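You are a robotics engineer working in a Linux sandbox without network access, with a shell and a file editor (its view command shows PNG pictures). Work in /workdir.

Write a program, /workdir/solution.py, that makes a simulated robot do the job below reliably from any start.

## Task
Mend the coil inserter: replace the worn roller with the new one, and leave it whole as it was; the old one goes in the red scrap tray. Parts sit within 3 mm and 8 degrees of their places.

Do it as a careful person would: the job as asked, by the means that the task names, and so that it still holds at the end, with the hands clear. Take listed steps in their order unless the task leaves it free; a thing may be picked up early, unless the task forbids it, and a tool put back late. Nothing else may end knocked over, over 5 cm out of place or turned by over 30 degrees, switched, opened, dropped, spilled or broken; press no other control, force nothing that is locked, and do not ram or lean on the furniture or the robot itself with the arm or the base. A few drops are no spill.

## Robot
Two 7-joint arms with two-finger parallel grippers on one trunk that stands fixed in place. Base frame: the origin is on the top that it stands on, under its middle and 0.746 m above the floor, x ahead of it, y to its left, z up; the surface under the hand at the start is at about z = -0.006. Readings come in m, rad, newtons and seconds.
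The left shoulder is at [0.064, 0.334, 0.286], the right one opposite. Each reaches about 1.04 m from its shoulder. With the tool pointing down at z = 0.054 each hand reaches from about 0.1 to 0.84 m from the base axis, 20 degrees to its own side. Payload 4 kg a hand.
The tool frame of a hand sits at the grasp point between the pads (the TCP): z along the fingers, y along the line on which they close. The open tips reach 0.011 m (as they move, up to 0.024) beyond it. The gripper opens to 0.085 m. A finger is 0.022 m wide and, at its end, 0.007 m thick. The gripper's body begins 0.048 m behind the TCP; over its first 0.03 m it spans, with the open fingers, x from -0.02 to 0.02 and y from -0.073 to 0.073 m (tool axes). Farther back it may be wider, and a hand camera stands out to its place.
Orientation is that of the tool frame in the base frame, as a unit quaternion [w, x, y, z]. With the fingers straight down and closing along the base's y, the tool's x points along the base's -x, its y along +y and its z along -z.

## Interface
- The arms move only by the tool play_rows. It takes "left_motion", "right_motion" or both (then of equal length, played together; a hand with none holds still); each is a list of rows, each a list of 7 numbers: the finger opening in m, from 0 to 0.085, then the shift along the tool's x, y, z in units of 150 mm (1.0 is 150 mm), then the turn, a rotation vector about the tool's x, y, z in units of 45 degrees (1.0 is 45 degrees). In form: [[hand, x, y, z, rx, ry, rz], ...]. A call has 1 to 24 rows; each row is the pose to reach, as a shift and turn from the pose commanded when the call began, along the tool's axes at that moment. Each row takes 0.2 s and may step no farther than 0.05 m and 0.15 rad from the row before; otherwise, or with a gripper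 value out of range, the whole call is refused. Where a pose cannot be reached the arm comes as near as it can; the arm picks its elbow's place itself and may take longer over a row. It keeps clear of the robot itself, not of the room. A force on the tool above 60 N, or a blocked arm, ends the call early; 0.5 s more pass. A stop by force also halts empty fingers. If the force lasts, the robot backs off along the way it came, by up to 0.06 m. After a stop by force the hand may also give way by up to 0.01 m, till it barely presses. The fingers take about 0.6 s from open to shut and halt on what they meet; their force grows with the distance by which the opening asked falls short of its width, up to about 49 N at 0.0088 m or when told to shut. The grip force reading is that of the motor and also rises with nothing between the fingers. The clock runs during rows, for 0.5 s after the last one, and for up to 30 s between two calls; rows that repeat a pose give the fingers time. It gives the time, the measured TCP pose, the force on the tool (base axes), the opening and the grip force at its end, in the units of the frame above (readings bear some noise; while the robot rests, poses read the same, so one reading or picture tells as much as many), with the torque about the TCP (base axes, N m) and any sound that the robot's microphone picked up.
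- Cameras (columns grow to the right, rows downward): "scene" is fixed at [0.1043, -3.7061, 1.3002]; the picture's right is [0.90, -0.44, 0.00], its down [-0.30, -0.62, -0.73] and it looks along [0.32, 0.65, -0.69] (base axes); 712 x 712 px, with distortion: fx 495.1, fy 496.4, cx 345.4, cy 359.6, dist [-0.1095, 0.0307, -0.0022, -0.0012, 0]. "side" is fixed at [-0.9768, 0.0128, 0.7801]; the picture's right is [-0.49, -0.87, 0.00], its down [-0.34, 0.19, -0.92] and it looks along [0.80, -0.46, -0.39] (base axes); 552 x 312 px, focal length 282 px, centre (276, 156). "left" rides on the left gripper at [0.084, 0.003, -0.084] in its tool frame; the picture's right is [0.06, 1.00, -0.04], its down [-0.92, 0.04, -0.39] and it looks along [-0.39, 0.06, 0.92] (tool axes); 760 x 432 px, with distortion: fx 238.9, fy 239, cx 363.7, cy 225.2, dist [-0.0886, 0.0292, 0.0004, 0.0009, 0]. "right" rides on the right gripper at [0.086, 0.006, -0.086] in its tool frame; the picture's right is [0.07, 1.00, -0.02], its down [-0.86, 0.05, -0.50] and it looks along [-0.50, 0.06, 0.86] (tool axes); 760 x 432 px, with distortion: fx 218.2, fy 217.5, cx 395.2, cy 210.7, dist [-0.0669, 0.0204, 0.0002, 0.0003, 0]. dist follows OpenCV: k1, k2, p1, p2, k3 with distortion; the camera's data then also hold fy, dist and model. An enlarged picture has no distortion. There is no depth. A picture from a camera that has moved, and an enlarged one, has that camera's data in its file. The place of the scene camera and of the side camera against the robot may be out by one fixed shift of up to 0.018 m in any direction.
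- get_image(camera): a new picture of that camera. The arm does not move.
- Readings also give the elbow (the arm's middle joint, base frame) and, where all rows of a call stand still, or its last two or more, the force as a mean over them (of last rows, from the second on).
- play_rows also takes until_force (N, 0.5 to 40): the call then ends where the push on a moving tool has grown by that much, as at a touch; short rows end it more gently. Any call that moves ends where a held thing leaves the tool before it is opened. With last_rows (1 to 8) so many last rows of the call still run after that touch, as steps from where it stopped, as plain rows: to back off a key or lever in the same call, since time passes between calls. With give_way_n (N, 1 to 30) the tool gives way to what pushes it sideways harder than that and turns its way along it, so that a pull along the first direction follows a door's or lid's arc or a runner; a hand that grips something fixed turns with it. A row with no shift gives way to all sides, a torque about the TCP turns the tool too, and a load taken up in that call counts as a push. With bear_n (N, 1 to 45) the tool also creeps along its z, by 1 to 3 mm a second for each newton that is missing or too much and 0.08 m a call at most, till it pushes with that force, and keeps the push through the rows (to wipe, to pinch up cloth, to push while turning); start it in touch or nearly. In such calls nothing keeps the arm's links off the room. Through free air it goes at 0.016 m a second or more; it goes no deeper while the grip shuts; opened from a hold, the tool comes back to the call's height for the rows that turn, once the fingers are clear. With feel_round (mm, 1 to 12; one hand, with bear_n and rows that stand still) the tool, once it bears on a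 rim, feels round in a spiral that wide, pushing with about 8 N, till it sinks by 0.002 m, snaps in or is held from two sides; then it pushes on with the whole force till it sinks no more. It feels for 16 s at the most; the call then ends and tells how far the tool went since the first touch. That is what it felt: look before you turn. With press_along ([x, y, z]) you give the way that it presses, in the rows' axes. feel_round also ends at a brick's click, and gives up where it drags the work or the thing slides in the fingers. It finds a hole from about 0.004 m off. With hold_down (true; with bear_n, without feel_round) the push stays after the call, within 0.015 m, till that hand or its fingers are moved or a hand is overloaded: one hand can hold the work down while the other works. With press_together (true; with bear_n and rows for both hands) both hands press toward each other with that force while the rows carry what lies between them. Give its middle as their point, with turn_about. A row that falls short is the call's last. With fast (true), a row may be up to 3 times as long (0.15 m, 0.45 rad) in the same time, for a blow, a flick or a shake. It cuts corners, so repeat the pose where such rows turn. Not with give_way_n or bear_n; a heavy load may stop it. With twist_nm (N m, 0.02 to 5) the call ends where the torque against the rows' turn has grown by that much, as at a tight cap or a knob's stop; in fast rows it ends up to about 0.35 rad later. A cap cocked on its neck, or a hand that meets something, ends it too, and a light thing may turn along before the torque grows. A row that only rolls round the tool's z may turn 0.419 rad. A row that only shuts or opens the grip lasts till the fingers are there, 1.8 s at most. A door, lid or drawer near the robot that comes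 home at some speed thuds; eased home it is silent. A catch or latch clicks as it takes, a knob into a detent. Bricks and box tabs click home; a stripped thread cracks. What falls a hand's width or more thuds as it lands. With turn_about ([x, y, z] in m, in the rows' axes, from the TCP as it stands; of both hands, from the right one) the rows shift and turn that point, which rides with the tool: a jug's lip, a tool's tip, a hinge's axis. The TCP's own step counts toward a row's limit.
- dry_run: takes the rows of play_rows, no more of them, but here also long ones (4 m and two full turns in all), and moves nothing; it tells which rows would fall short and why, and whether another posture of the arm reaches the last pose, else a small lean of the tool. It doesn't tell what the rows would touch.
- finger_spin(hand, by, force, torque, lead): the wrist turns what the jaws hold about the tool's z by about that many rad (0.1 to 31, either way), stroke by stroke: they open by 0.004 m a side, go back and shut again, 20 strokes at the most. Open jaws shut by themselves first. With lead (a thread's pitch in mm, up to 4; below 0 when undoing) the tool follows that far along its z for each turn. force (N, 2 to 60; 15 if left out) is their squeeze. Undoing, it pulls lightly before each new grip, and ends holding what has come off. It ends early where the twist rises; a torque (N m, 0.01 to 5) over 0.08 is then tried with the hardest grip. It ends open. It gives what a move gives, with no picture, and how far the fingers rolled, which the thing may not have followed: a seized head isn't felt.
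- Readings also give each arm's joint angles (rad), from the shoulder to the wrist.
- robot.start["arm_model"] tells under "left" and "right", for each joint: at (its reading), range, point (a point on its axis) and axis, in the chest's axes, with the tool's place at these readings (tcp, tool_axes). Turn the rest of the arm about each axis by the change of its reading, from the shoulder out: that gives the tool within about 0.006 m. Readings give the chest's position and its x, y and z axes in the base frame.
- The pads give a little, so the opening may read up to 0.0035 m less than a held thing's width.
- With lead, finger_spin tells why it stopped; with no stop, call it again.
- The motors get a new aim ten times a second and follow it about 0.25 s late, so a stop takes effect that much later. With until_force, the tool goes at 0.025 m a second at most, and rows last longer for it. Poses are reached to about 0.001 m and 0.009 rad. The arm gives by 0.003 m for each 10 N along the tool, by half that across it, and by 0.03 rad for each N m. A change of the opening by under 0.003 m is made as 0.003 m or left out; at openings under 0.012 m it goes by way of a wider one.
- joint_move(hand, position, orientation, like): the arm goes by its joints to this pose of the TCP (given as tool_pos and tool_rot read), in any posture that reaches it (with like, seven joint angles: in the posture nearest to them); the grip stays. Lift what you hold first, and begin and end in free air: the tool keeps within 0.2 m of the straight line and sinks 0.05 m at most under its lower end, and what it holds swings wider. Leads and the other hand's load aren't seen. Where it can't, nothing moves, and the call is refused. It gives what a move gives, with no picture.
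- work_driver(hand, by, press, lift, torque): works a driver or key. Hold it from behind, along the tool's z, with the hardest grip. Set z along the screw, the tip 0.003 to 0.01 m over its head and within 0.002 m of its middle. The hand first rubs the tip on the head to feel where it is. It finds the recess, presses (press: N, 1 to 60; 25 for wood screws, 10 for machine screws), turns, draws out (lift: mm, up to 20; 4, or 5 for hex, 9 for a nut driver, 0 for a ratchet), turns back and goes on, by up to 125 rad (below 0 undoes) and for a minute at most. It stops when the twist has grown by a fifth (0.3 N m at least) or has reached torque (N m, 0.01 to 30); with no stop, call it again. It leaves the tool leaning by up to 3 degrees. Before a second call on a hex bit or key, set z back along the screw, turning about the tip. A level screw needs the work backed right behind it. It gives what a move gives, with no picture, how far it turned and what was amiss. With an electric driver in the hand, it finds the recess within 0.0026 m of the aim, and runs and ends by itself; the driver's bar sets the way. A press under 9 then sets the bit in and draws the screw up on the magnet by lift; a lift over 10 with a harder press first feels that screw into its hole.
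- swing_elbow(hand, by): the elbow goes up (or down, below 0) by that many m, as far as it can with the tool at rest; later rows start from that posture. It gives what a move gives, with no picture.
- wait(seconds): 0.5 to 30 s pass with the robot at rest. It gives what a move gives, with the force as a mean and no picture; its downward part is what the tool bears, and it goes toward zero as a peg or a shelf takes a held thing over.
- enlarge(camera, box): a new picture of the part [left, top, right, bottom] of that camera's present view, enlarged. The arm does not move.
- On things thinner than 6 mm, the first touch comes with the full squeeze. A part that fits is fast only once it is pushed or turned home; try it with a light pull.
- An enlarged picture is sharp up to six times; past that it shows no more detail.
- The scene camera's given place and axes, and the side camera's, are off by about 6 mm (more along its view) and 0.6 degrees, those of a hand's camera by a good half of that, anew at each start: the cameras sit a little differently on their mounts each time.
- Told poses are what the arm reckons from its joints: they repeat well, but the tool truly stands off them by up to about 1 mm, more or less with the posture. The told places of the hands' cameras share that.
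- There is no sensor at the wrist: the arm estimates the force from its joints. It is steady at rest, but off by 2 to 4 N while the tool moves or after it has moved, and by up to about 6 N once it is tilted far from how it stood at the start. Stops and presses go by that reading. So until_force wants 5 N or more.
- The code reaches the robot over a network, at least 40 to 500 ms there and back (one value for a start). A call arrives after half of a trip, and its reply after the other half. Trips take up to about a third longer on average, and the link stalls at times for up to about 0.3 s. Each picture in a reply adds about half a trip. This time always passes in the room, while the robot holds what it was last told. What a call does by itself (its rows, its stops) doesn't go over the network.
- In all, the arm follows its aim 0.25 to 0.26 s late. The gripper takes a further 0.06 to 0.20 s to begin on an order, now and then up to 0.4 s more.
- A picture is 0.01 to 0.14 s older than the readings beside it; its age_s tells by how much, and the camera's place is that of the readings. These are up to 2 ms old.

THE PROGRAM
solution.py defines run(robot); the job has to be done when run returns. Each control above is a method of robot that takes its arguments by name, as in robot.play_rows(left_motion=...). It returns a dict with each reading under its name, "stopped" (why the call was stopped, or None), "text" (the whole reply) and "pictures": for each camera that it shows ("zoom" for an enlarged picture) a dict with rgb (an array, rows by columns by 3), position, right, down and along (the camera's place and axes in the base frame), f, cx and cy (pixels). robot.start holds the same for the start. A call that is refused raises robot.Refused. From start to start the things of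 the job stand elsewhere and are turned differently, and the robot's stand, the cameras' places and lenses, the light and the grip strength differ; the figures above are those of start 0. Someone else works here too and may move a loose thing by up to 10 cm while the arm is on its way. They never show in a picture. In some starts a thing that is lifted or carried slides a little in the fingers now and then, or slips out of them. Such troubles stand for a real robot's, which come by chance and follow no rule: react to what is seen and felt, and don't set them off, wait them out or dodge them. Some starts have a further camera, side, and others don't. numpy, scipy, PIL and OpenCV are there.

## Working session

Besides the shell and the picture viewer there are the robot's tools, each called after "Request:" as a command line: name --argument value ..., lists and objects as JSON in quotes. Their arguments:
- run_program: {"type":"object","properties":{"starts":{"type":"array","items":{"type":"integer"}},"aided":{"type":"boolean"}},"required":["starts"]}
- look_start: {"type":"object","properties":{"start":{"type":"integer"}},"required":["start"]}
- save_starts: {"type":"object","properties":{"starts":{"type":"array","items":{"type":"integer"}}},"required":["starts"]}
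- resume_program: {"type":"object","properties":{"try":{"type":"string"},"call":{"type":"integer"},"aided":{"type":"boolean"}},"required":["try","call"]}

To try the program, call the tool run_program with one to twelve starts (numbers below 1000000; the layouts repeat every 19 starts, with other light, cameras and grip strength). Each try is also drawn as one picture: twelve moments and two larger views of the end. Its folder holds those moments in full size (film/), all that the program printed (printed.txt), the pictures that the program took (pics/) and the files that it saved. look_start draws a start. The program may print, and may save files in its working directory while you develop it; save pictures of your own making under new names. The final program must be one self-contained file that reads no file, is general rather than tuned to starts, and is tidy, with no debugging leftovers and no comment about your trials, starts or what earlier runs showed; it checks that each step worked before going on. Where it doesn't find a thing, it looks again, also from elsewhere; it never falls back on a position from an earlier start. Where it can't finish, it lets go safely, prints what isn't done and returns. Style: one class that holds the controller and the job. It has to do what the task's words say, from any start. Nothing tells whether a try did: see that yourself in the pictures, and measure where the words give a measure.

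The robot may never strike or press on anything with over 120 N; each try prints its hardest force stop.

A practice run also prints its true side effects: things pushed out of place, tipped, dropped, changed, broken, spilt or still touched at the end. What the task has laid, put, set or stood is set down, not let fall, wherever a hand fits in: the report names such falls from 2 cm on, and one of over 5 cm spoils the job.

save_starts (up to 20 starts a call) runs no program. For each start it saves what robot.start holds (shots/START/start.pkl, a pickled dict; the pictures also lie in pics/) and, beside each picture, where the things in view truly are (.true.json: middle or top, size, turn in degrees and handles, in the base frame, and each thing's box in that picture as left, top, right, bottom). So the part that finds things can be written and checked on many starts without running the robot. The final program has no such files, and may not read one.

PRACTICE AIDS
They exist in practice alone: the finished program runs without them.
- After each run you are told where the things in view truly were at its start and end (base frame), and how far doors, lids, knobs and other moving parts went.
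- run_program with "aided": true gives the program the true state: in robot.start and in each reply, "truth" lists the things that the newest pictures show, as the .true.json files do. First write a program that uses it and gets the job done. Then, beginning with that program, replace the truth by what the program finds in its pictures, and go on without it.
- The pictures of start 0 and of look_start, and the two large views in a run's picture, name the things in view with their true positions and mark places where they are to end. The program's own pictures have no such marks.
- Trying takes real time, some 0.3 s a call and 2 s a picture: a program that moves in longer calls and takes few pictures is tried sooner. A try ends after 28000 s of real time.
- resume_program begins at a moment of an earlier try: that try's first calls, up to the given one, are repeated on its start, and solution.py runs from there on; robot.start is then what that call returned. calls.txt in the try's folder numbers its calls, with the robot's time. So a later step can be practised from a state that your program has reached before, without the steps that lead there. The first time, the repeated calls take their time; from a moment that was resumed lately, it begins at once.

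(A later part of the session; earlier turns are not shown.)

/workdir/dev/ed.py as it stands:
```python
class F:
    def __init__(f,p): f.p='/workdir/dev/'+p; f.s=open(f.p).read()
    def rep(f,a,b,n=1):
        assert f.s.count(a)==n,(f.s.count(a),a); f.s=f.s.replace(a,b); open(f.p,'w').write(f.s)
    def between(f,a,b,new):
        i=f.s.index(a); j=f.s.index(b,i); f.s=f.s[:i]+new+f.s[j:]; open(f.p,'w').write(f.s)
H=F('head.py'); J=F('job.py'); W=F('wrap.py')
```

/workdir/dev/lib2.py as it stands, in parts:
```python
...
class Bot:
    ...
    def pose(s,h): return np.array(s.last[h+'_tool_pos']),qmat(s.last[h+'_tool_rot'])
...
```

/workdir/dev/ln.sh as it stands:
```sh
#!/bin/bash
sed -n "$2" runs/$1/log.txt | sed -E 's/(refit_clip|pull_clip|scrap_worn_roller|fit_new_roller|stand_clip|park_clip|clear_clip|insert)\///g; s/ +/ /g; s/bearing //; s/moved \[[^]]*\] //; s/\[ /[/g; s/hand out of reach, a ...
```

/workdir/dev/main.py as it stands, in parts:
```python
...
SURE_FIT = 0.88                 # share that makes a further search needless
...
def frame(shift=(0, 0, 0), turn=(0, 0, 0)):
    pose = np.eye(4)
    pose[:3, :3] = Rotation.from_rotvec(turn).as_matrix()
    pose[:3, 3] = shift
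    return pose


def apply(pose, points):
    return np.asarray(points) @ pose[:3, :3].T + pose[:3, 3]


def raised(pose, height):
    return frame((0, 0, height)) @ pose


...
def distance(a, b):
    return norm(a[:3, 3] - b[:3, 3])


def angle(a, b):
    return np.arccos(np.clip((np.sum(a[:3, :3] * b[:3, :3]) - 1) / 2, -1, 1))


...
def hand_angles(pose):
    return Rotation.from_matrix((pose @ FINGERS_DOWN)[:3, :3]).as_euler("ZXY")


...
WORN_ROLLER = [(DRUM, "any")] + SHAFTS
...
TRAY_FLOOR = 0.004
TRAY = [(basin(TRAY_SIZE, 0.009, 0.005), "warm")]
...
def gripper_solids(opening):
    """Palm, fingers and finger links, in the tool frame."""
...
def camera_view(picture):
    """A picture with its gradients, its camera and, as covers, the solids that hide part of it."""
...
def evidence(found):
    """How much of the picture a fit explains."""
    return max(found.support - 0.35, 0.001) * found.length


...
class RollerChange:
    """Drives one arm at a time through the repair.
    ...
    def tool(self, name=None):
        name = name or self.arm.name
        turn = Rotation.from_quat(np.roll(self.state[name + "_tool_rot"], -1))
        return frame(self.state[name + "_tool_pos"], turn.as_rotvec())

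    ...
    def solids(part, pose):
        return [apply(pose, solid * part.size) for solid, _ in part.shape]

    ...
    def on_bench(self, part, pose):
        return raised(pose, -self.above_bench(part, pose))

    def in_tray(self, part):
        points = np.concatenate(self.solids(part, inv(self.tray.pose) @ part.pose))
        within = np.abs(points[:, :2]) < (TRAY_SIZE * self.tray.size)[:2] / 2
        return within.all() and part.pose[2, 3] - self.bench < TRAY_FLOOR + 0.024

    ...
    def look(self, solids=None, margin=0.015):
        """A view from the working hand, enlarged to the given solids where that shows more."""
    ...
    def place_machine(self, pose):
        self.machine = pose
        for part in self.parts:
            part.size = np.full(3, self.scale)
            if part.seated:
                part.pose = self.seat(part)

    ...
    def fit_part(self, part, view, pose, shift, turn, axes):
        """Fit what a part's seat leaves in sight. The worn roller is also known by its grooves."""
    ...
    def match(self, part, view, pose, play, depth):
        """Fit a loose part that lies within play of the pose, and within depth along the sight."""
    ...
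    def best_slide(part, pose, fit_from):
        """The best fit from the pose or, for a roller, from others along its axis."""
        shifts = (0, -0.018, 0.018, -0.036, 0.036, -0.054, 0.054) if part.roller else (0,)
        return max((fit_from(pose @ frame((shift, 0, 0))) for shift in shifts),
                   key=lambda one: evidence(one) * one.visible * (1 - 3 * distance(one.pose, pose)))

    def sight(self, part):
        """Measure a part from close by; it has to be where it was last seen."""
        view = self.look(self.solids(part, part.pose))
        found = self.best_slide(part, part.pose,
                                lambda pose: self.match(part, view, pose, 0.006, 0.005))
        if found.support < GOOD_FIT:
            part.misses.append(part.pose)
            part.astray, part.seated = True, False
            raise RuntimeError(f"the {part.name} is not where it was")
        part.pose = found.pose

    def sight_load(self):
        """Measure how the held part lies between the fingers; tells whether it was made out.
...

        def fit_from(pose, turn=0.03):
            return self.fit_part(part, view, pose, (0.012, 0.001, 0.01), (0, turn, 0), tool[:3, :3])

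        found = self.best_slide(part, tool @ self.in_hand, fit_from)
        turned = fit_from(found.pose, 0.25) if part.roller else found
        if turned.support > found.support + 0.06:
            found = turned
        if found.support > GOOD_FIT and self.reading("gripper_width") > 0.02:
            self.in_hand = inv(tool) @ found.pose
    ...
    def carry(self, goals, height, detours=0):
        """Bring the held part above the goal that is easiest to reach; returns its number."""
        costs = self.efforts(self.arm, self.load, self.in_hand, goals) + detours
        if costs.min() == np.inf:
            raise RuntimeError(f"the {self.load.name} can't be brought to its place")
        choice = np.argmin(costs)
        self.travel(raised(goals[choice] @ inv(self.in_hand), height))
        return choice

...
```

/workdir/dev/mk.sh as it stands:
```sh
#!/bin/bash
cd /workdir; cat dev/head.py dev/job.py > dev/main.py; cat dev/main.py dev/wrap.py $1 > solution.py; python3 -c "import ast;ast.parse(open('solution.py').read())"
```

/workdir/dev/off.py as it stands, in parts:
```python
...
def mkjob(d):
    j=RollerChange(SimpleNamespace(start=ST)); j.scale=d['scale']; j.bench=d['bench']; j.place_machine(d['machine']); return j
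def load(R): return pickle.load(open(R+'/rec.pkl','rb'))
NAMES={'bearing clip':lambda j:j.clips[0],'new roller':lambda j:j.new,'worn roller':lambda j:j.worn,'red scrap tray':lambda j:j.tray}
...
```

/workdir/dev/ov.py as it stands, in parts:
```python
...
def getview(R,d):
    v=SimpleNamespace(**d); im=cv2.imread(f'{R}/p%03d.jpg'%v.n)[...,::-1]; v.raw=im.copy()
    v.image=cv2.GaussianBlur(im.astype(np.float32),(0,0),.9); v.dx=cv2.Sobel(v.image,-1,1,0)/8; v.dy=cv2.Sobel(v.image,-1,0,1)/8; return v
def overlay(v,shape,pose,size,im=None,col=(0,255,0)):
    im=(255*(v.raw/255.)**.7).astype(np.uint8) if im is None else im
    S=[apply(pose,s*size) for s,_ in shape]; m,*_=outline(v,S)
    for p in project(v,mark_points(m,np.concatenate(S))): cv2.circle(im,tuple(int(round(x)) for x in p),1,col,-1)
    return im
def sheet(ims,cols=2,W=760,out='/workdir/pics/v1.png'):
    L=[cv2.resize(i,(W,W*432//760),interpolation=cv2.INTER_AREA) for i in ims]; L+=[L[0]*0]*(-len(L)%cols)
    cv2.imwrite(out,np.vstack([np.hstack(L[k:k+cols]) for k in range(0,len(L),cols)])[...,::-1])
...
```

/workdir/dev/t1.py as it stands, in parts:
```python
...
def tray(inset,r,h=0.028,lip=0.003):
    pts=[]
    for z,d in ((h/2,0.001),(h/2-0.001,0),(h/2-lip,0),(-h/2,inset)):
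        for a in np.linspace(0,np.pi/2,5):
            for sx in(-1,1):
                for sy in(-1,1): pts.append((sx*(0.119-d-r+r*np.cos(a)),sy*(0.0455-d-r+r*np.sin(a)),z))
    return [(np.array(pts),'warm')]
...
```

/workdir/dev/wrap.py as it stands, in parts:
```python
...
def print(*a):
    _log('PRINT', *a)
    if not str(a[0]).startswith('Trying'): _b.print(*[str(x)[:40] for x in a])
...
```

```bash
cd /workdir; cp dev/main.py dev/main_v7.py; ls runs/026_start127/pics | tr '\n' ' '; echo; sed -n 1,6p runs/026_start127/calls.txt | cut -c1-300; grep -nE "get_image|enlarge" runs/026_start127/calls.txt | cut -c1-110 | sed -n 18,50p
```

```text
000_left.json 000_left.png 000_right.json 000_right.png 000_scene.json 000_scene.png 000_side.json 000_side.png 002_zoom.json 002_zoom.png 004_zoom.json 004_zoom.png 007_zoom.json 007_zoom.png 009_zoom.json 009_zoom.png 013_zoom.json 013_zoom.png 015_right.json 015_right.png 018_zoom.json 018_zoom.png 020_zoom.json 020_zoom.png 023_zoom.json 023_zoom.png 031_right.json 031_right.png 032_zoom.json 032_zoom.png 035_zoom.json 035_zoom.png 037_right.json 037_right.png 038_zoom.json 038_zoom.png 041_zoom.json 041_zoom.png 043_right.json 043_right.png 048_zoom.json 048_zoom.png 056_zoom.json 056_zoom.png 063_zoom.json 063_zoom.png 065_left.json 065_left.png 068_zoom.json 068_zoom.png 076_zoom.json 076_zoom.png 083_zoom.json 083_zoom.png 085_zoom.json 085_zoom.png 093_left.json 093_left.png 097_left.json 097_left.png 098_zoom.json 098_zoom.png 100_zoom.json 100_zoom.png 105_left.json 105_left.png 106_left.json 106_left.png 121_zoom.json 121_zoom.png 122_zoom.json 122_zoom.png 128_zoom.json 128_zoom.png 132_right.json 132_right.png 136_zoom.json 136_zoom.png 137_right.json 137_right.png 145_zoom.json 145_zoom.png 150_zoom.json 150_zoom.png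 159_left.json 159_left.png 160_zoom.json 160_zoom.png 162_zoom.json 162_zoom.png 164_left.json 164_left.png 167_zoom.json 167_zoom.png 171_zoom.json 171_zoom.png 176_zoom.json 176_zoom.png 183_zoom.json 183_zoom.png 187_left.json 187_left.png 193_zoom.json 193_zoom.png 197_zoom.json 197_zoom.png 203_zoom.json 203_zoom.png 209_zoom.json 209_zoom.png 213_zoom.json 213_zoom.png 217_zoom.json 217_zoom.png 220_zoom.json 220_zoom.png 221_zoom.json 221_zoom.png 228_zoom.json 228_zoom.png 238_zoom.json 238_zoom.png 241_zoom.json 241_zoom.png 244_left.json 244_left.png 245_zoom.json 245_zoom.png 247_zoom.json 247_zoom.png 249_left.json 249_left.png 255_zoom.json 255_zoom.png 261_zoom.json 261_zoom.png 267_zoom.json 267_zoom.png 273_zoom.json 273_zoom.png 278_zoom.json 278_zoom.png 282_zoom.json 282_zoom.png 285_zoom.json 285_zoom.png 286_zoom.json 286_zoom.png 293_zoom.json 293_zoom.png 304_zoom.json 304_zoom.png 
1 2.6 s play_rows
2 2.9 s enlarge
3 4.4 s play_rows
4 4.7 s enlarge
5 6.1 s play_rows
6 6.5 s enlarge
43:43 81.9 s enlarge
49:49 90.4 s enlarge
51:51 92.5 s get_image
53:53 95.2 s enlarge
59:59 106.8 s enlarge
65:65 115.3 s enlarge
67:67 117.9 s enlarge
73:73 130.8 s get_image
76:76 135.5 s get_image
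77:77 136.3 s enlarge
79:79 139.5 s enlarge
83:83 147.4 s get_image
84:84 147.9 s get_image
96:96 175.6 s enlarge
97:97 176.1 s enlarge
102:102 185.9 s enlarge
106:106 193.1 s get_image
109:109 200.4 s enlarge
110:110 200.9 s get_image
117:117 212.2 s enlarge
121:121 224.4 s enlarge
129:129 238.2 s get_image
130:130 239.9 s enlarge
132:132 243.0 s enlarge
134:134 245.5 s get_image
136:136 251.1 s enlarge
140:140 257.9 s enlarge
144:144 269.7 s enlarge
151:151 280.4 s enlarge
154:154 286.3 s get_image
159:159 302.4 s enlarge
163:163 309.1 s enlarge
168:168 324.8 s enlarge
```

```bash
cd /workdir; cat > dev/pp.py <<'E'
import sys,glob,cv2,numpy as np
c=int(sys.argv[1]); L=[]; W=min(760,1500//c)
for a in sys.argv[2:]:
    if '/' in a: R=a; continue
    f=sorted(glob.glob(f'{R}/pics/%03d_*.png'%int(a)))[0]; im=cv2.imread(f); im=(255*(im/255.)**.7).astype(np.uint8)
    im=cv2.resize(im,(W,W*432//760),interpolation=cv2.INTER_AREA); cv2.putText(im,R.split('_')[-1]+' '+f.split('/')[-1][:-4],(5,18),0,.55,(0,255,255),2); L.append(im)
L+=[L[0]*0]*(-len(L)%c); cv2.imwrite('/workdir/pics/v1.png',np.vstack([np.hstack(L[k:k+c]) for k in range(0,len(L),c)]))
E
python3 dev/pp.py 4 runs/026_start127 41 93 97 98 100 105 106 121 122 128 132 136 137
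```

```text
(no output)
```

View /workdir/pics/v1.png

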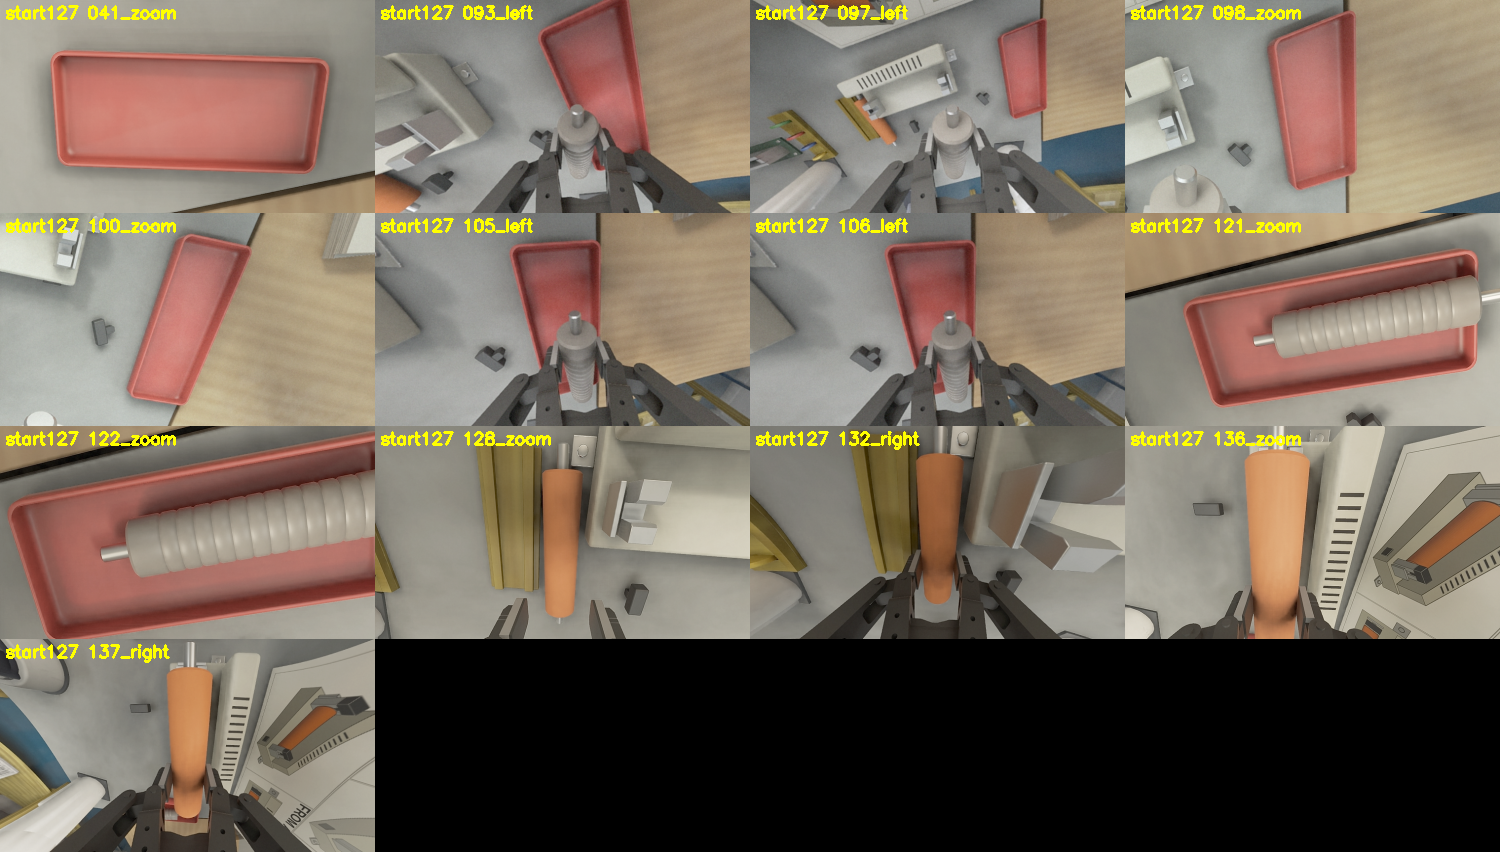

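```bash
cd /workdir; dev/mk.sh; tail -3 solution.py | cut -c1-100
```

```text
    except Exception: _log(_tb.format_exc()); raise
    finally:
        _pk.dump((_G.rec, _G.views), open('rec.pkl', 'wb')); _log('cpu', _time.process_time())
```

Request:
run_program --starts '[127,135,124]' --aided true

```text
start 127: the program ran to its end; ended at 285 s after 165 calls; force stops 0; side effects: none; picture: runs/027_start127/film.png
truly, at the start (base frame, m): new roller middle [0.252, 0.069, 0.015], turned -163.0 degrees; bearing clip middle [0.311, 0.033, 0.083], turned -76.0 degrees; bearing clip middle [0.351, -0.133, 0.083], turned -76.0 degrees; worn roller middle [0.331, -0.05, 0.063], turned -76.0 degrees; scrap tray top [0.332, -0.297, 0.001], turned -91.0 degrees; roller leaflet middle [0.579, -0.09, 0.129], turned -79.0 degrees; red scrap tray middle [0.332, -0.297, 0.01], turned -91.0 degrees; green binding disc middle [0.276, 0.323, 0.018], turned 14.0 degrees; red binding disc middle [0.234, 0.313, 0.018], turned 14.0 degrees; blue binding disc middle [0.192, 0.302, 0.018], turned 14.0 degrees
truly, at the end (base frame, m): new roller middle [0.331, -0.049, 0.063], turned -76.0 degrees; bearing clip middle [0.311, 0.033, 0.083], turned -76.0 degrees; bearing clip middle [0.351, -0.133, 0.083], turned -76.0 degrees; worn roller middle [0.334, -0.294, 0.018], turned -1.0 degrees; scrap tray top [0.332, -0.297, 0.001], turned -91.0 degrees; disc binding leaflet middle [0.459, 0.537, 0.129], turned -76.0 degrees; blue binding disc middle [0.192, 0.302, 0.018], turned 14.0 degrees; red binding disc middle [0.234, 0.313, 0.018], turned 14.0 degrees; yellow binding disc middle [0.15, 0.292, 0.018], turned 14.0 degrees; green binding disc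 middle [0.276, 0.323, 0.018], turned 14.0 degrees
The new roller is in, both clips are hom

start 135: the program ran to its end; ended at 319 s after 207 calls; force stops 0; side effects: none; picture: runs/027_start135/film.png
truly, at the start (base frame, m): new roller middle [0.105, -0.115, 0.009], turned 73.0 degrees; bearing clip middle [0.327, -0.08, 0.073], turned -45.0 degrees; bearing clip middle [0.439, -0.193, 0.073], turned -45.0 degrees; worn roller middle [0.383, -0.136, 0.054], turned -45.0 degrees; scrap tray top [0.46, -0.345, -0.004], turned -64.0 degrees; roller leaflet middle [0.538, 0.048, 0.123], turned -47.0 degrees; red scrap tray middle [0.46, -0.345, 0.007], turned -64.0 degrees
truly, at the end (base frame, m): new roller middle [0.383, -0.136, 0.054], turned 135.0 degrees; bearing clip middle [0.327, -0.08, 0.073], turned -46.0 degrees; bearing clip middle [0.439, -0.193, 0.073], turned -45.0 degrees; worn roller middle [0.458, -0.341, 0.013], turned 26.0 degrees; scrap tray top [0.461, -0.345, -0.004], turned -64.0 degrees; disc binding leaflet middle [0.189, 0.432, 0.123], turned -45.0 degrees; green binding disc middle [0.137, 0.148, 0.011], turned 45.0 degrees; red binding disc middle [0.11, 0.122, 0.011], turned 45.0 degrees; blue binding disc middle [0.083, 0.095, 0.011], turned 45.0 degrees; roller leaflet middle [0.538, 0.048, 0.123], turned -47.0 degrees
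The new roller is in, both clips are hom

start 124: the program ran to its end; ended at 228 s after 157 calls; force stops 0; side effects: none; picture: runs/027_start124/film.png
truly, at the start (base frame, m): new roller middle [0.151, 0.045, 0.017], turned 40.0 degrees; bearing clip middle [0.245, -0.019, 0.076], turned -50.0 degrees; bearing clip middle [0.348, -0.143, 0.076], turned -50.0 degrees; worn roller middle [0.297, -0.081, 0.057], turned -50.0 degrees; scrap tray top [0.373, -0.256, -0.002], turned -70.0 degrees; roller leaflet middle [0.435, 0.111, 0.129], turned -51.0 degrees; red scrap tray middle [0.373, -0.256, 0.008], turned -70.0 degrees; window handle middle [0.532, 0.278, 0.731], turned to 0.0 degrees (shut 0.0, open 90.0); banded greyboard pack middle [0.747, -0.255, 0.019], turned -51.0 degrees; banded greyboard pack middle [0.744, -0.252, 0.002], turned -48.0 degrees
truly, at the end (base frame, m): new roller middle [0.297, -0.082, 0.057], turned -50.0 degrees; bearing clip middle [0.245, -0.019, 0.076], turned -50.0 degrees; bearing clip middle [0.348, -0.143, 0.076], turned -50.0 degrees; worn roller middle [0.375, -0.258, 0.015], turned 20.0 degrees; scrap tray top [0.374, -0.256, -0.002], turned -70.0 degrees; roller leaflet middle [0.435, 0.111, 0.129], turned -51.0 degrees; disc binding leaflet middle [0.152, 0.502, 0.129], turned -50.0 degrees; green binding disc middle [0.079, 0.225, 0.014], turned 40.0 degrees; red binding disc middle [0.048, 0.2, 0.014], turned 40.0 degrees; blue binding disc middle [0.018, 0.174, 0.014], turned 40.0 degrees; window handle middle [0.532, 0.278, 0.731], turned to 0.0 degrees (shut 0.0, open 90.0)
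truly, parts that move: window handle turns from 0 (shut) to 90 (open) degrees: 0 at the start, 0 to 0 on the way, 0 at the end
The new roller is in, both clips are hom
```

```bash
cd /workdir; cat runs/026_start127/pics/106_left.json | tr -d '\n ' | cut -c1-600; echo; cat dev/off.py; W=170 dev/ln.sh 027_start127 '/worn\|tray\|scrap/p' | head -40; sed -n 66,98p runs/026_start127/calls.txt | tr '\n' ';'
```

```text
{"position":[0.4103,-0.2965,0.151],"right":[0.1419,-0.9622,0.2322],"down":[-0.9215,-0.0428,0.3862],"along":[-0.3617,-0.2687,-0.8928],"f":245.0,"cx":396.9,"cy":217.7,"fy":245.2,"dist":[-0.0448,0.0291,0.0008,-0.0014,0],"model":"radial","age_s":0.081}

from ov import *
import glob,time
np.set_printoptions(precision=3,suppress=True,linewidth=200)
ST=pickle.load(open('/workdir/shots/0/start.pkl','rb'))
def mkjob(d):
    j=RollerChange(SimpleNamespace(start=ST)); j.scale=d['scale']; j.bench=d['bench']; j.place_machine(d['machine']); return j
def load(R): return pickle.load(open(R+'/rec.pkl','rb'))
NAMES={'bearing clip':lambda j:j.clips[0],'new roller':lambda j:j.new,'worn roller':lambda j:j.worn,'red scrap tray':lambda j:j.tray}
def centre(name,pose,sc): return apply(pose,(0,0,-.006*sc if name=='bearing clip' else 0))
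 TRUTH worn roller [0.331, -0.05, 0.063] -76.0 0
 TRUTH red scrap tray [0.332, -0.297, 0.01] -91.0 0
 fit 41 pic 14 match red scrap tray sup 0.95 vis 1.00 [0.3308 -0.2936 0.0118] 0.7deg size 0.931 1.039 ERR [-1.2 3.4 1.8]
 fit 42 pic 15 match red scrap tray sup 0.95 vis 1.00 [0.332 -0.2956 0.0118] 0.0deg size 0.930 1.035 ERR [-0. 1.4 1.8]
66 117s take/travel l [0.33, -0.0491, 0.1575] [104 0 0] F [-1 1 0] w 0.0448 g0  
68 119s take/close_on/travel l [0.3306, -0.0512, 0.1128] [104 0 0] F [0 1 0] w 0.0448 g0  
69 122s take/close_on/lower l [0.3307, -0.0509, 0.0787] [104 0 0] F [0 2 0] w 0.0448 g0  
70 124s take/close_on/fingers l [0.3307, -0.0507, 0.0789] [104 0 0] F [-2 1 1] w 0.0361 g48  
71 126s take/lift/rise l [0.3305, -0.0503, 0.1148] [104 0 0] F [0 2 -3] w 0.0361 g48  
72 130s carry/travel l [0.3316, -0.2953, 0.0744] [179 0 0] F [2 1 -2] w 0.0361 g48  
 INHAND worn roller [-0.7 -0.3 15.4] -1.0 1
 fit 50 pic 25 match red scrap tray sup 1.00 vis 0.65 [0.3338 -0.2972 0.0118] 0.2deg size 0.918 1.012 ERR [1.8 -0.2 1.8]
 INHAND worn roller [-0.7 -0.3 15.4] -1.0 1
 fit 51 pic 26 worn roller sup 0.87 vis 1.00 [0.3312 -0.2952 0.0596] 0.6deg ERR [0.2 -0.2 0.6] g0.77
 fit 52 pic 26 worn roller sup 0.61 vis 1.00 [0.3194 -0.295 0.059 ] 0.9deg ERR [-11.6 -0. 0. ] g0.74
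 fit 53 pic 26 worn roller sup 0.61 vis 0.90 [0.3569 -0.2955 0.0602] 0.5deg ERR [25.9 -0.5 1.2] g0.61
 fit 54 pic 26 worn roller sup 0.49 vis 0.92 [0.2881 -0.2945 0.0586] 0.5deg ERR [-42.9 0.5 -0.4] g0.20
 fit 55 pic 26 worn roller sup 0.57 vis 0.81 [0.3639 -0.2956 0.0602] 0.2deg ERR [32.9 -0.6 1.2] g0.81
 fit 56 pic 26 worn roller sup 0.47 vis 0.88 [0.2753 -0.2944 0.0584] 0.5deg ERR [-55.7 0.6 -0.6] g0.11
 fit 57 pic 26 worn roller sup 0.53 vis 0.67 [0.3839 -0.2959 0.0605] 0.8deg ERR [52.9 -0.9 1.5] g0.64
 fit 58 pic 26 worn roller sup 0.88 vis 1.00 [0.3312 -0.2952 0.0596] 0.0deg ERR [0.2 -0.2 0.6] g0.77
75 132s bring_down/travel l [0.3342, -0.2971, 0.0747] [179 0 -1] F [0 0 -3] w 0.0361 g49  
76 136s bring_down/lower l [0.3346, -0.2975, 0.0343] [179 0 0] F [-2 1 -2] w 0.0361 g49  {'stopped': 'TOUCH'}
77 137s release/fingers l [0.3341, -0.2966, 0.0345] [179 0 0] F [-2 1 0] w 0.0448 g0  
78 138s release/rise l [0.3333, -0.2969, 0.0648] [179 0 0] F [1 2 0] w 0.0448 g0  
79 140s release/rise l [0.334, -0.2972, 0.115] [179 0 0] F [0 0 -2] w 0.0599 g0  
80 145s hover/switch_to/stand_by/travel l [0.2458, 0.4358, 0.324] [163 0 0] F [0 1 0] w 0.0599 g0  
81 147s hover/switch_to/stand_by/travel swing_elbow l [0.2461, 0.4356, 0.3238] [163 0 0] F [-1 1 1] w 0.0599 g0  
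82 149s hover/switch_to/stand_by/travel l [0.1382, 0.5461, 0.3699] [160 0 0] F [1 0 1] w 0.0599 g0  
83 151s hover/switch_to/stand_by/travel swing_elbow l [0.1392, 0.5464, 0.3692] [160 0 0] F [0 1 0] w 0.0599 g0  
84 154s hover/travel r [0.3336, -0.2963, 0.2277] [90 0 0] F [1 -1 1] w 0.0851 g0  
85 157s hover/travel swing_elbow r [0.3333, -0.2962, 0.2287] [90 0 0] F [1 0 1] w 0.0851 g0  
 TRUTH worn roller [0.334, -0.294, 0.018] -1.0 11
 fit 59 pic 27 match red scrap tray sup 0.93 vis 1.00 [0.3339 -0.298 0.0118] 0.2deg size 0.929 1.041 ERR [1.9 -1. 1.8]
 fit 60 pic 28 worn roller sup 0.77 vis 1.00 [0.3359 -0.293 0.0186] 0.4deg ERR [1.9 1. 0.6] g0.97
 fit 61 pic 28 worn roller sup 0.58 vis 0.97 [0.3156 -0.2929 0.0192] 0.4deg ERR [-18.4 1.1 1.2] g0.92
 fit 62 pic 28 worn roller sup 0.57 vis 0.96 [0.3556 -0.2935 0.0191] 0.4deg ERR [21.6 0.5 1.1] g0.91
 fit 63 pic 28 worn roller sup 0.56 vis 0.83 [0.2956 -0.2926 0.0193] 0.3deg ERR [-38.4 1.4 1.3] g0.76
 fit 64 pic 28 worn roller sup 0.55 vis 0.92 [0.3657 -0.2936 0.0192] 0.3deg ERR [31.7 0.4 1.2] g0.91
 fit 65 pic 28 worn roller sup 0.54 vis 0.74 [0.2754 -0.2924 0.0194] 0.6deg ERR [-58.6 1.6 1.4] g0.56
66 117.6 s play_rows;67 117.9 s enlarge;68 119.4 s play_rows;69 122.4 s play_rows;70 124.2 s play_rows;71 127.0 s play_rows;72 130.4 s play_rows;73 130.8 s get_image;74 132.0 s play_rows;75 135.2 s play_rows;76 135.5 s get_image;77 136.3 s enlarge;78 139.1 s play_rows;79 139.5 s enlarge;80 144.6 s play_rows;81 145.8 s play_rows;82 147.1 s play_rows;83 147.4 s get_image;84 147.9 s get_image;85 149.4 s play_rows;86 153.0 s play_rows;87 154.8 s play_rows;88 156.2 s play_rows;89 157.4 s play_rows;90 163.2 s play_rows;91 164.5 s play_rows;92 165.8 s play_rows;93 168.0 s play_rows;94 170.6 s swing_elbow;95 175.2 s play_rows;96 175.6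 s enlarge;97 176.1 s enlarge;98 180.7 s play_rows;
```

Request:
save_starts --starts '[127]'

```text
shots/127: start.pkl, pics/000_scene.true.json, pics/000_right.true.json, pics/000_left.true.json, pics/000_side.true.json
```

```bash
cd /workdir/dev; cat > x3.py <<'E'
from off import *
import json
R='/workdir/runs/026_start127'
rec,views=load('/workdir/runs/027_start127')
st=pickle.load(open('/workdir/shots/127/start.pkl','rb'))
d=views[26]
j=RollerChange(SimpleNamespace(start=st)); j.scale=d['scale']; j.bench=d['bench']; j.place_machine(d['machine'])
def err(n,arm): 
    d=views[n]; return apply(inv(d['tool']),d['view']['eye'])-arm.lens.eye
E={'left':err(26,j.arms[0]),'right':err(28,j.arms[1])}; print(E)
def view(n,arm,w):
    f=glob.glob(f'{R}/pics/%03d_*.png'%n)[0]; p=json.load(open(f[:-3]+'json')); p['rgb']=cv2.imread(f)[...,::-1]
    v=camera_view(p); v.raw=p['rgb'].copy(); a=j.arms[arm=='right']
    if 'zoom' not in f:
        T=frame(); T[:3,:3]=Rotation.from_matrix(v.axes@a.lens.axes.T).as_matrix(); T[:3,3]=v.eye-T[:3,:3]@a.lens.eye
        v.eye+=T[:3,:3]@E[arm]; v.covers=[apply(T,o) for o in gripper_solids(w)]; v.T=T
    return v
ih=inv(d['tool'])@rec[50]['res']['pose']; print(ih[:3,3])
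ims=[]
if __name__=='__main__':
    v=view(106,'left',.0361); v.covers=v.covers[:1]; part=j.worn; part.seated=False; j.load=part
    print(np.degrees(hand_angles(v.T)),v.T[:3,3])
    for s in (0, -0.018, 0.018, -0.036, 0.036, -0.054, 0.054):
        f=j.fit_part(part,v,v.T@ih@frame((s,0,0)),(.012,.001,.01),(0,.03,0),v.T[:3,:3])
        print(s,(inv(v.T)@f.pose)[:3,3]*1e3,'%.2f %.2f %.3f'%(f.support,f.visible,f.length),'%.3f'%(evidence(f)*f.visible*(1-3*distance(f.pose,v.T@ih))))
        if s in(0,.018,-.036): ims.append(overlay(v,WORN_ROLLER,f.pose,f.size))
    v=view(105,'left',.0361); v.covers+=j.solids(part,v.T@ih)
    j.tray.size=np.array((.93,1.035,1)); j.tray.pose=j.on_bench(j.tray,frame((.318,-.331,0),(0,0,np.radians(11))))
    for s in (0,-.01,.01,-.02,.02):
        f=j.match(j.tray,v,j.tray.pose@frame((s,0,0)),.006,.005); print(s,f.pose[:3,3],f.size,f.support,f.visible)
        if s==0: ims.append(overlay(v,TRAY,f.pose,f.size))
    sheet(ims,2,750)
E
python3 x3.py
```

```text
{'left': array([ 0.004,  0.001, -0.011]), 'right': array([-0.002, -0.002,  0.005])}
[-0.001 -0.     0.015]
[-165.681   12.152   -0.309] [ 0.339 -0.334  0.075]
0 [1.41  0.016 7.925] 0.26 1.00 0.381 0.000
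-0.018 [-13.656   1.317  16.093] 0.29 1.00 0.369 0.000
0.018 [22.311  0.026 24.145] 0.35 0.96 0.401 0.000
-0.036 [-46.062  -0.063   9.972] 0.44 0.88 0.286 0.020
0.036 [22.405  0.054 24.774] 0.38 0.95 0.398 0.010
-0.054 [-48.896   1.092  16.726] 0.35 0.91 0.308 0.001
0.054 [63.201  0.347  5.47 ] 0.33 0.59 0.345 0.000
0 [ 0.331 -0.336  0.012] [0.945 1.012 1.   ] 0.9610765811789151 0.6192307692307693
-0.01 [ 0.316 -0.339  0.012] [0.938 1.012 1.   ] 0.5871052848492954 0.5538461538461539
0.01 [ 0.334 -0.335  0.012] [0.919 1.012 1.   ] 0.9937888198757764 0.6192307692307693
-0.02 [ 0.303 -0.342  0.012] [0.934 1.012 1.   ] 0.5983606557377049 0.46923076923076923
0.02 [ 0.334 -0.335  0.012] [0.918 1.012 1.   ] 0.9992857463718254 0.6230769230769231
```

View /workdir/pics/v1.png

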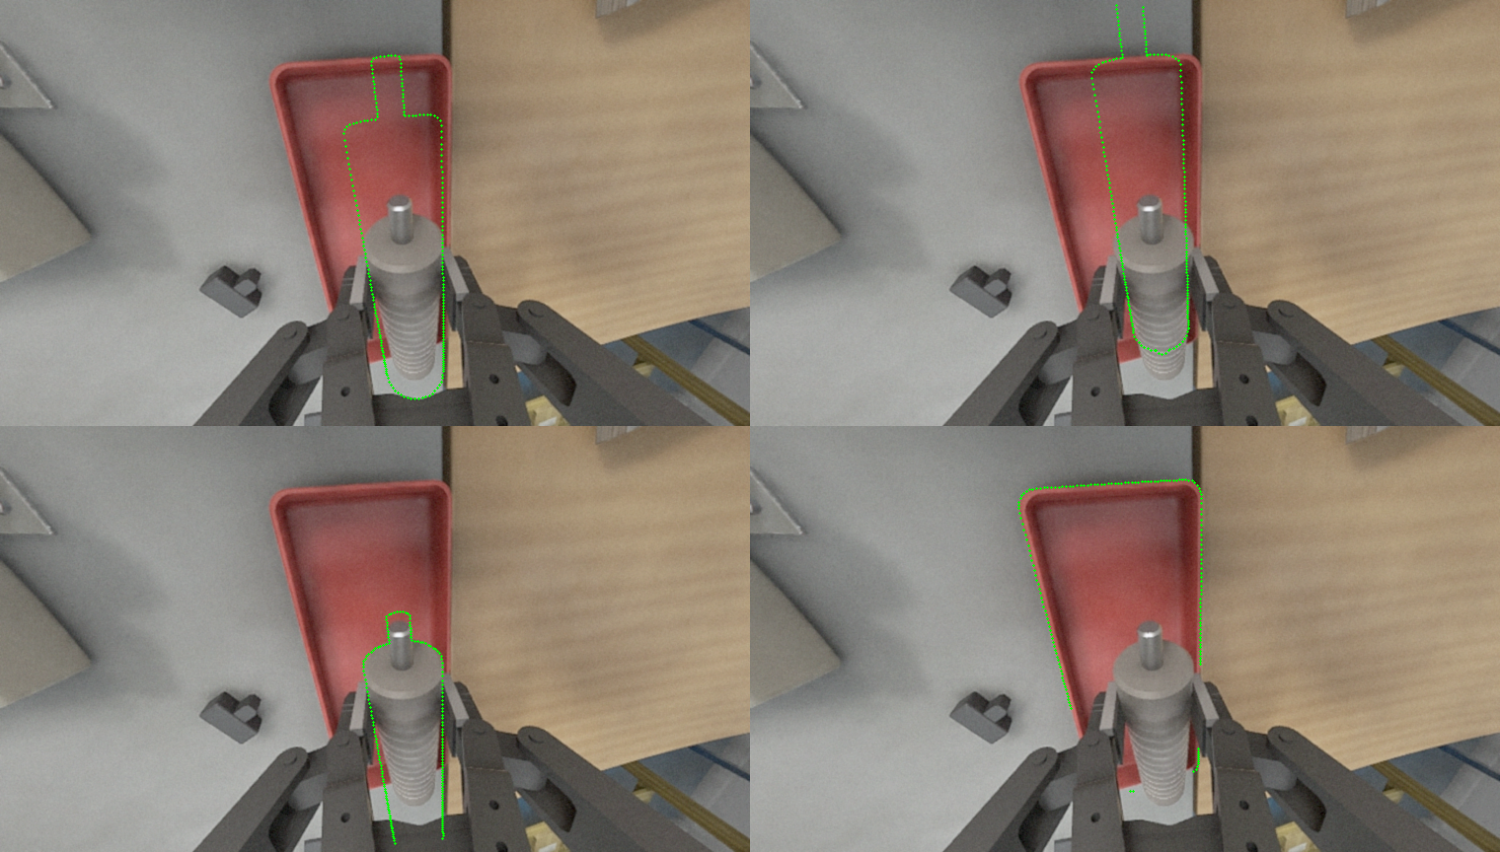

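```bash
cd /workdir/dev; cat > x4.py <<'E'
from x3 import *
v=view(106,'left',.0361); v.covers=v.covers[:1]; part=j.worn; part.seated=False; j.load=part
for s in (-.018,-.036,-.054):
  for t in (.25,.6):
    f=j.fit_part(part,v,v.T@ih@frame((s,0,0)),(.012,.001,.01),(0,.03,0),v.T[:3,:3])
    f=j.fit_part(part,v,f.pose,(.012,.001,.01),(0,t,0),v.T[:3,:3])
    print(s,t,(inv(v.T)@f.pose)[:3,3]*1e3,np.degrees(angle(f.pose,v.T@ih)).round(),'%.2f %.2f %.3f'%(f.support,f.visible,f.length))
    if s==-.036 and t==.25: ims.append(overlay(v,WORN_ROLLER,f.pose,f.size))
best=[]
for s in (-.018,-.036,-.054):
  for t in (-.6,-.4,-.2,.2,.4,.6):
    f=j.fit_part(part,v,v.T@ih@frame(turn=(0,t,0))@frame((s,0,0)),(.012,.001,.01),(0,.1,0),v.T[:3,:3]); best.append(f)
f=max(best,key=evidence); print('best',(inv(v.T)@f.pose)[:3,3]*1e3,np.degrees(angle(f.pose,v.T@ih)).round(),'%.2f %.2f %.3f'%(f.support,f.visible,f.length)); ims.append(overlay(v,WORN_ROLLER,f.pose,f.size))
j.load=None
v=view(121,'right',.085); Rr=views[28]['tool'][:3,:3]; v.eye+=Rr@E['right']
j.tray.size=np.array((.92,1.012,1)); j.tray.pose=j.on_bench(j.tray,frame((.334,-.335,0),(0,0,np.radians(14))))
prior=raised(j.on_bench(part,j.tray.pose),TRAY_FLOOR)
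f=j.match(j.tray,v,j.tray.pose,.006,.005); print('tray',f.pose[:3,3],f.size,f.support,f.visible); ims.append(overlay(v,TRAY,f.pose,f.size)); j.tray.pose=f.pose
v=view(122,'right',.085);  v.eye+=Rr@E['right']
F=[]
for s in (0, -0.018, 0.018, -0.036, 0.036, -0.054, 0.054):
    f=j.match(part,v,prior@frame((s,0,0)),.006,.005); part.pose=f.pose; F.append(f)
    print(s,f.pose[:3,3],'%.2f %.2f %.3f'%(f.support,f.visible,f.length),'%.3f'%(evidence(f)*f.visible*(1-3*distance(f.pose,prior))),j.in_tray(part))
f=max(F,key=lambda f:evidence(f)*f.visible*(1-3*distance(f.pose,prior))); ims.append(overlay(v,WORN_ROLLER,f.pose,f.size))
sheet(ims,2,750)
E
python3 x4.py
```

```text
{'left': array([ 0.004,  0.001, -0.011]), 'right': array([-0.002, -0.002,  0.005])}
[-0.001 -0.     0.015]
-0.018 0.25 [-20.83    2.127  10.682] 8.0 0.40 1.00 0.321
-0.018 0.6 [-19.281   0.374  18.176] 16.0 0.61 1.00 0.265
-0.036 0.25 [-45.906   0.007  10.266] 2.0 0.43 0.89 0.287
-0.036 0.6 [-45.834  -0.018  10.061] 2.0 0.44 0.89 0.287
-0.054 0.25 [-44.795   0.27   26.678] 16.0 0.89 1.00 0.248
-0.054 0.6 [-44.856   0.249  26.797] 16.0 0.90 1.00 0.248
best [-44.446   0.158  26.427] 16.0 0.92 1.00 0.273
tray [ 0.32  -0.332  0.012] [0.928 1.046 1.   ] 0.8807692307692307 1.0
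0 [ 0.338 -0.334  0.021] 0.56 1.00 0.435 0.088 False
-0.018 [ 0.319 -0.338  0.02 ] 0.69 0.97 0.429 0.134 True
0.018 [ 0.349 -0.332  0.022] 0.48 1.00 0.439 0.056 False
-0.036 [ 0.299 -0.343  0.023] 0.77 0.83 0.374 0.116 False
0.036 [ 0.368 -0.327  0.018] 0.38 0.88 0.381 0.008 False
-0.054 [ 0.289 -0.345  0.024] 0.86 0.77 0.351 0.120 False
0.054 [ 0.388 -0.323  0.02 ] 0.31 0.78 0.337 0.000 False
```

View /workdir/pics/v1.png

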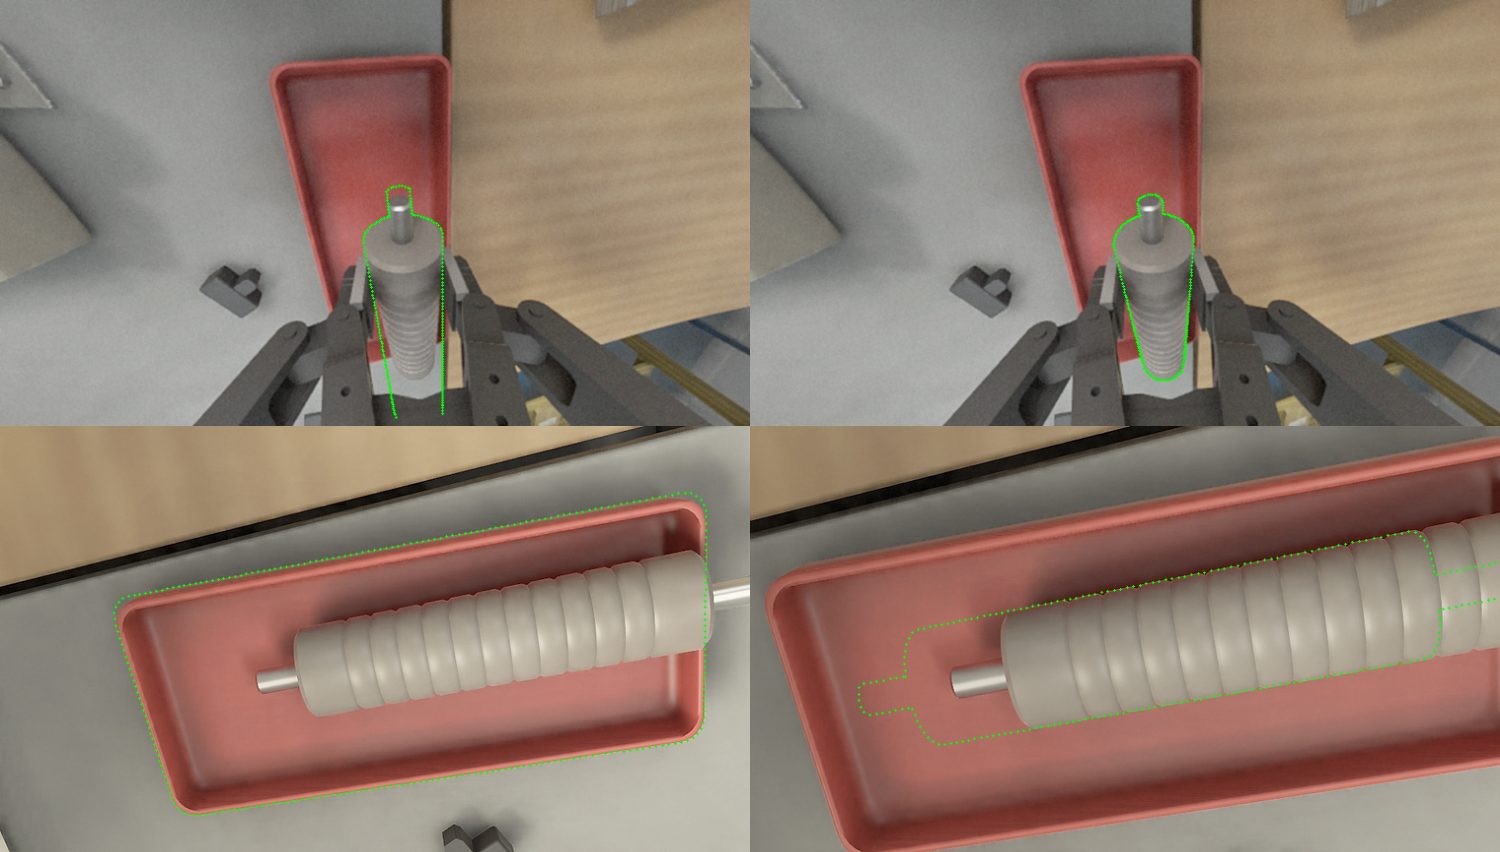

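```bash
cd /workdir/dev; python3 - <<'E'
import json,pickle,glob
for R in ('026','027'):
    for f in sorted(glob.glob(f'../runs/{R}_start127/pics/0[6-9]*.json')): print(R,f[-14:],json.load(open(f))['position'])
E
grep -h "INHAND.*roller" ../runs/0[12]*/log.txt | sed -E 's/\[ */[/; s/ +/ /g' | awk -F'[][]' '{split($2,a," "); if (a[1]>8||a[1]<-8) print}' | uniq | head -30
```

```text
026 /063_zoom.json [0.2458, -0.1105, 0.195]
026 /065_left.json [0.227, -0.1551, 0.3057]
026 /068_zoom.json [0.3729, -0.2093, 0.2668]
026 /076_zoom.json [0.3052, -0.2725, 0.1491]
026 /083_zoom.json [0.3055, -0.2735, 0.1913]
026 /085_zoom.json [0.3509, -0.1247, 0.2351]
026 /093_left.json [0.4098, -0.2947, 0.1534]
026 /097_left.json [0.4099, -0.1382, 0.3053]
026 /098_zoom.json [0.4099, -0.1382, 0.3052]
027 /063_zoom.json [0.2459, -0.1126, 0.1945]
027 /065_left.json [0.2263, -0.1552, 0.3071]
027 /068_zoom.json [0.3724, -0.2092, 0.2674]
027 /076_zoom.json [0.3047, -0.2722, 0.1491]
027 /083_zoom.json [0.3047, -0.274, 0.1919]
027 /085_zoom.json [0.351, -0.1247, 0.2359]
027 /093_left.json [0.4092, -0.2937, 0.1541]
027 /094_left.json [0.4092, -0.2937, 0.1538]
 INHAND worn roller [-19.3 -0.7 17.5] -76.0 25
 INHAND new roller [-38.7 0.1 10.6] -78.0 123
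 INHAND new roller [-38.9 -0.9 10.6] -81.0 123
 INHAND worn roller [-39.3 0.2 13.3] -38.0 30
 INHAND worn roller [39.1 0.1 21. ] -39.0 30
 INHAND worn roller [39.7 -0.3 20.4] -142.0 33
 INHAND worn roller [-23.3 -1. 17. ] -63.0 17
 INHAND worn roller [-19.6 0.3 15.5] -167.0 146
 INHAND new roller [40.2 -0.1 16.7] 128.0 0
 INHAND new roller [39.6 -0. 16.7] 17.0 139
 INHAND new roller [38.5 0.7 16.7] 103.0 153
 INHAND new roller [39.1 0.2 17.1] 128.0 0
 INHAND new roller [39. -0.3 16.6] -97.0 10
 INHAND new roller [38.9 -0.8 16.5] -97.0 10
 INHAND new roller [38.8 -0.6 16.8] -97.0 10
 INHAND new roller [39.6 0.7 16.5] -163.0 0
 INHAND new roller [39.8 0.2 16.3] -77.0 2
 INHAND new roller [19.4 -0.5 18.2] -71.0 0
 INHAND new roller [19.3 0.6 19. ] -87.0 12
 INHAND new roller [20.6 -0.1 15.3] -99.0 0
 INHAND new roller [21.1 -0.1 14.9] -80.0 12
 INHAND new roller [19.3 0.2 16.9] -71.0 0
 INHAND new roller [19.6 -0.3 17. ] -86.0 12
 INHAND new roller [20.3 -0.1 18.9] 148.0 38
 INHAND new roller [19.7 -0. 18.6] 124.0 62
 INHAND worn roller [-39.6 -0.3 19. ] -11.0 56
 INHAND new roller [-41.5 0.6 17.2] 103.0 36
 INHAND worn roller [-18.8 -0. 16.4] -162.0 168
 INHAND worn roller [-18.5 -0.1 16.3] -167.0 179
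 INHAND new roller [-36.9 0.4 17.9] -95.0 13
```

```bash
cd /workdir/dev; cat > /tmp/e.py <<'E'
from ed import *
J.rep('''        def fit_from(pose, turn=0.03):
            return self.fit_part(part, view, pose, (0.012, 0.001, 0.01), (0, turn, 0), tool[:3, :3])

        found = self.best_slide(part, tool @ self.in_hand, fit_from)
        turned = fit_from(found.pose, 0.25) if part.roller else found
        if turned.support > found.support + 0.06:
            found = turned
''','''        def fit_swung(swing, play):
            return self.best_slide(
                part, tool @ frame(turn=(0, swing, 0)) @ self.in_hand, lambda pose:
                self.fit_part(part, view, pose, (0.012, 0.001, 0.01), (0, play, 0), tool[:3, :3]))

        found = fit_swung(0, 0.03)
        if part.roller and found.support < SURE_FIT:
            swung = max((fit_swung(swing, 0.13) for swing in (-0.36, -0.12, 0.12, 0.36)),
                        key=lambda one: one.support)
            if swung.support > found.support + 0.06:
                found = swung
''')
J.rep('''        view = self.look(self.solids(part, part.pose))
        found = self.best_slide''','''        view = self.look(self.solids(part, part.pose), 0.05 if part.roller else 0.015)
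        found = self.best_slide''')
J.rep('''returns its number."""
        costs''','''returns its number."""
        self.sight_load()
        costs''')
E
PYTHONPATH=. python3 /tmp/e.py; cd ..; dev/mk.sh; cd dev; cat > x5.py <<'E'
from off import *
out=[]
for R in sorted(glob.glob('../runs/02[1-57]_*')):
    try: rec,views=load(R)
    except Exception: continue
    first={}
    for r in rec:
        if 'sight_load' in r['where'] and 'roller' in r['name']: first.setdefault(r['views'][0]['n'],r)
    for n,r in first.items():
        d=views[n]; j=mkjob(d); part=NAMES[r['name']](j); part.seated=part.astray=False; j.load=part; j.in_hand=inv(d['tool'])@r['pose']
        v=getview(R,d['view']); j.look=lambda *a:v; j.tool=lambda *a:d['tool']; j.reading=lambda k:.035
        old=j.in_hand.copy(); t=time.time(); ok=j.sight_load(); t=time.time()-t
        tr=[np.array(x['centre']) for x in d['truth'] if x['name']==r['name']]
        e=norm((d['tool']@j.in_hand)[:3,3]-tr[0])*1e3 if tr else 0
        out.append((e,np.degrees(angle(old,j.in_hand)),t,ok))
        if e>3.5 or out[-1][1]>2.5 or not ok: print(R[8:],n,r['name'],'err %.1f turned %.1f'%out[-1][:2],ok)
print(len(out),np.percentile(np.array(out,float),[50,95,100],axis=0))
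E
time python3 x5.py; cat > x6.py <<'E'
from x3 import *
part=j.worn; part.seated=False; j.load=part
for n in (93,97,105,106):
    v=view(n,'left',.0361); j.in_hand=ih.copy(); j.look=lambda *a:v; j.tool=lambda *a:v.T; j.reading=lambda k:.035
    print(j.sight_load(),j.in_hand[:3,3],np.degrees(angle(ih,j.in_hand)))
E
python3 x6.py
```

```text
025_start116 35 worn roller err 1.2 turned 4.6 True
025_start116 46 new roller err 1.1 turned 3.8 True
190 [[1.149 0.218 0.844 1.   ]
 [2.129 0.972 0.956 1.   ]
 [3.362 4.633 1.008 1.   ]]
{'left': array([ 0.004,  0.001, -0.011]), 'right': array([-0.002, -0.002,  0.005])}
[-0.001 -0.     0.015]
True [-0.043  0.     0.032] 24.872210719118453
True [-0.044 -0.001  0.034] 24.02704107228744
True [-0.044  0.     0.026] 16.102594742525767
True [-0.044  0.     0.026] 16.007238309265265
real	2m17.724s
user	4m33.088s
sys	0m0.479s
```

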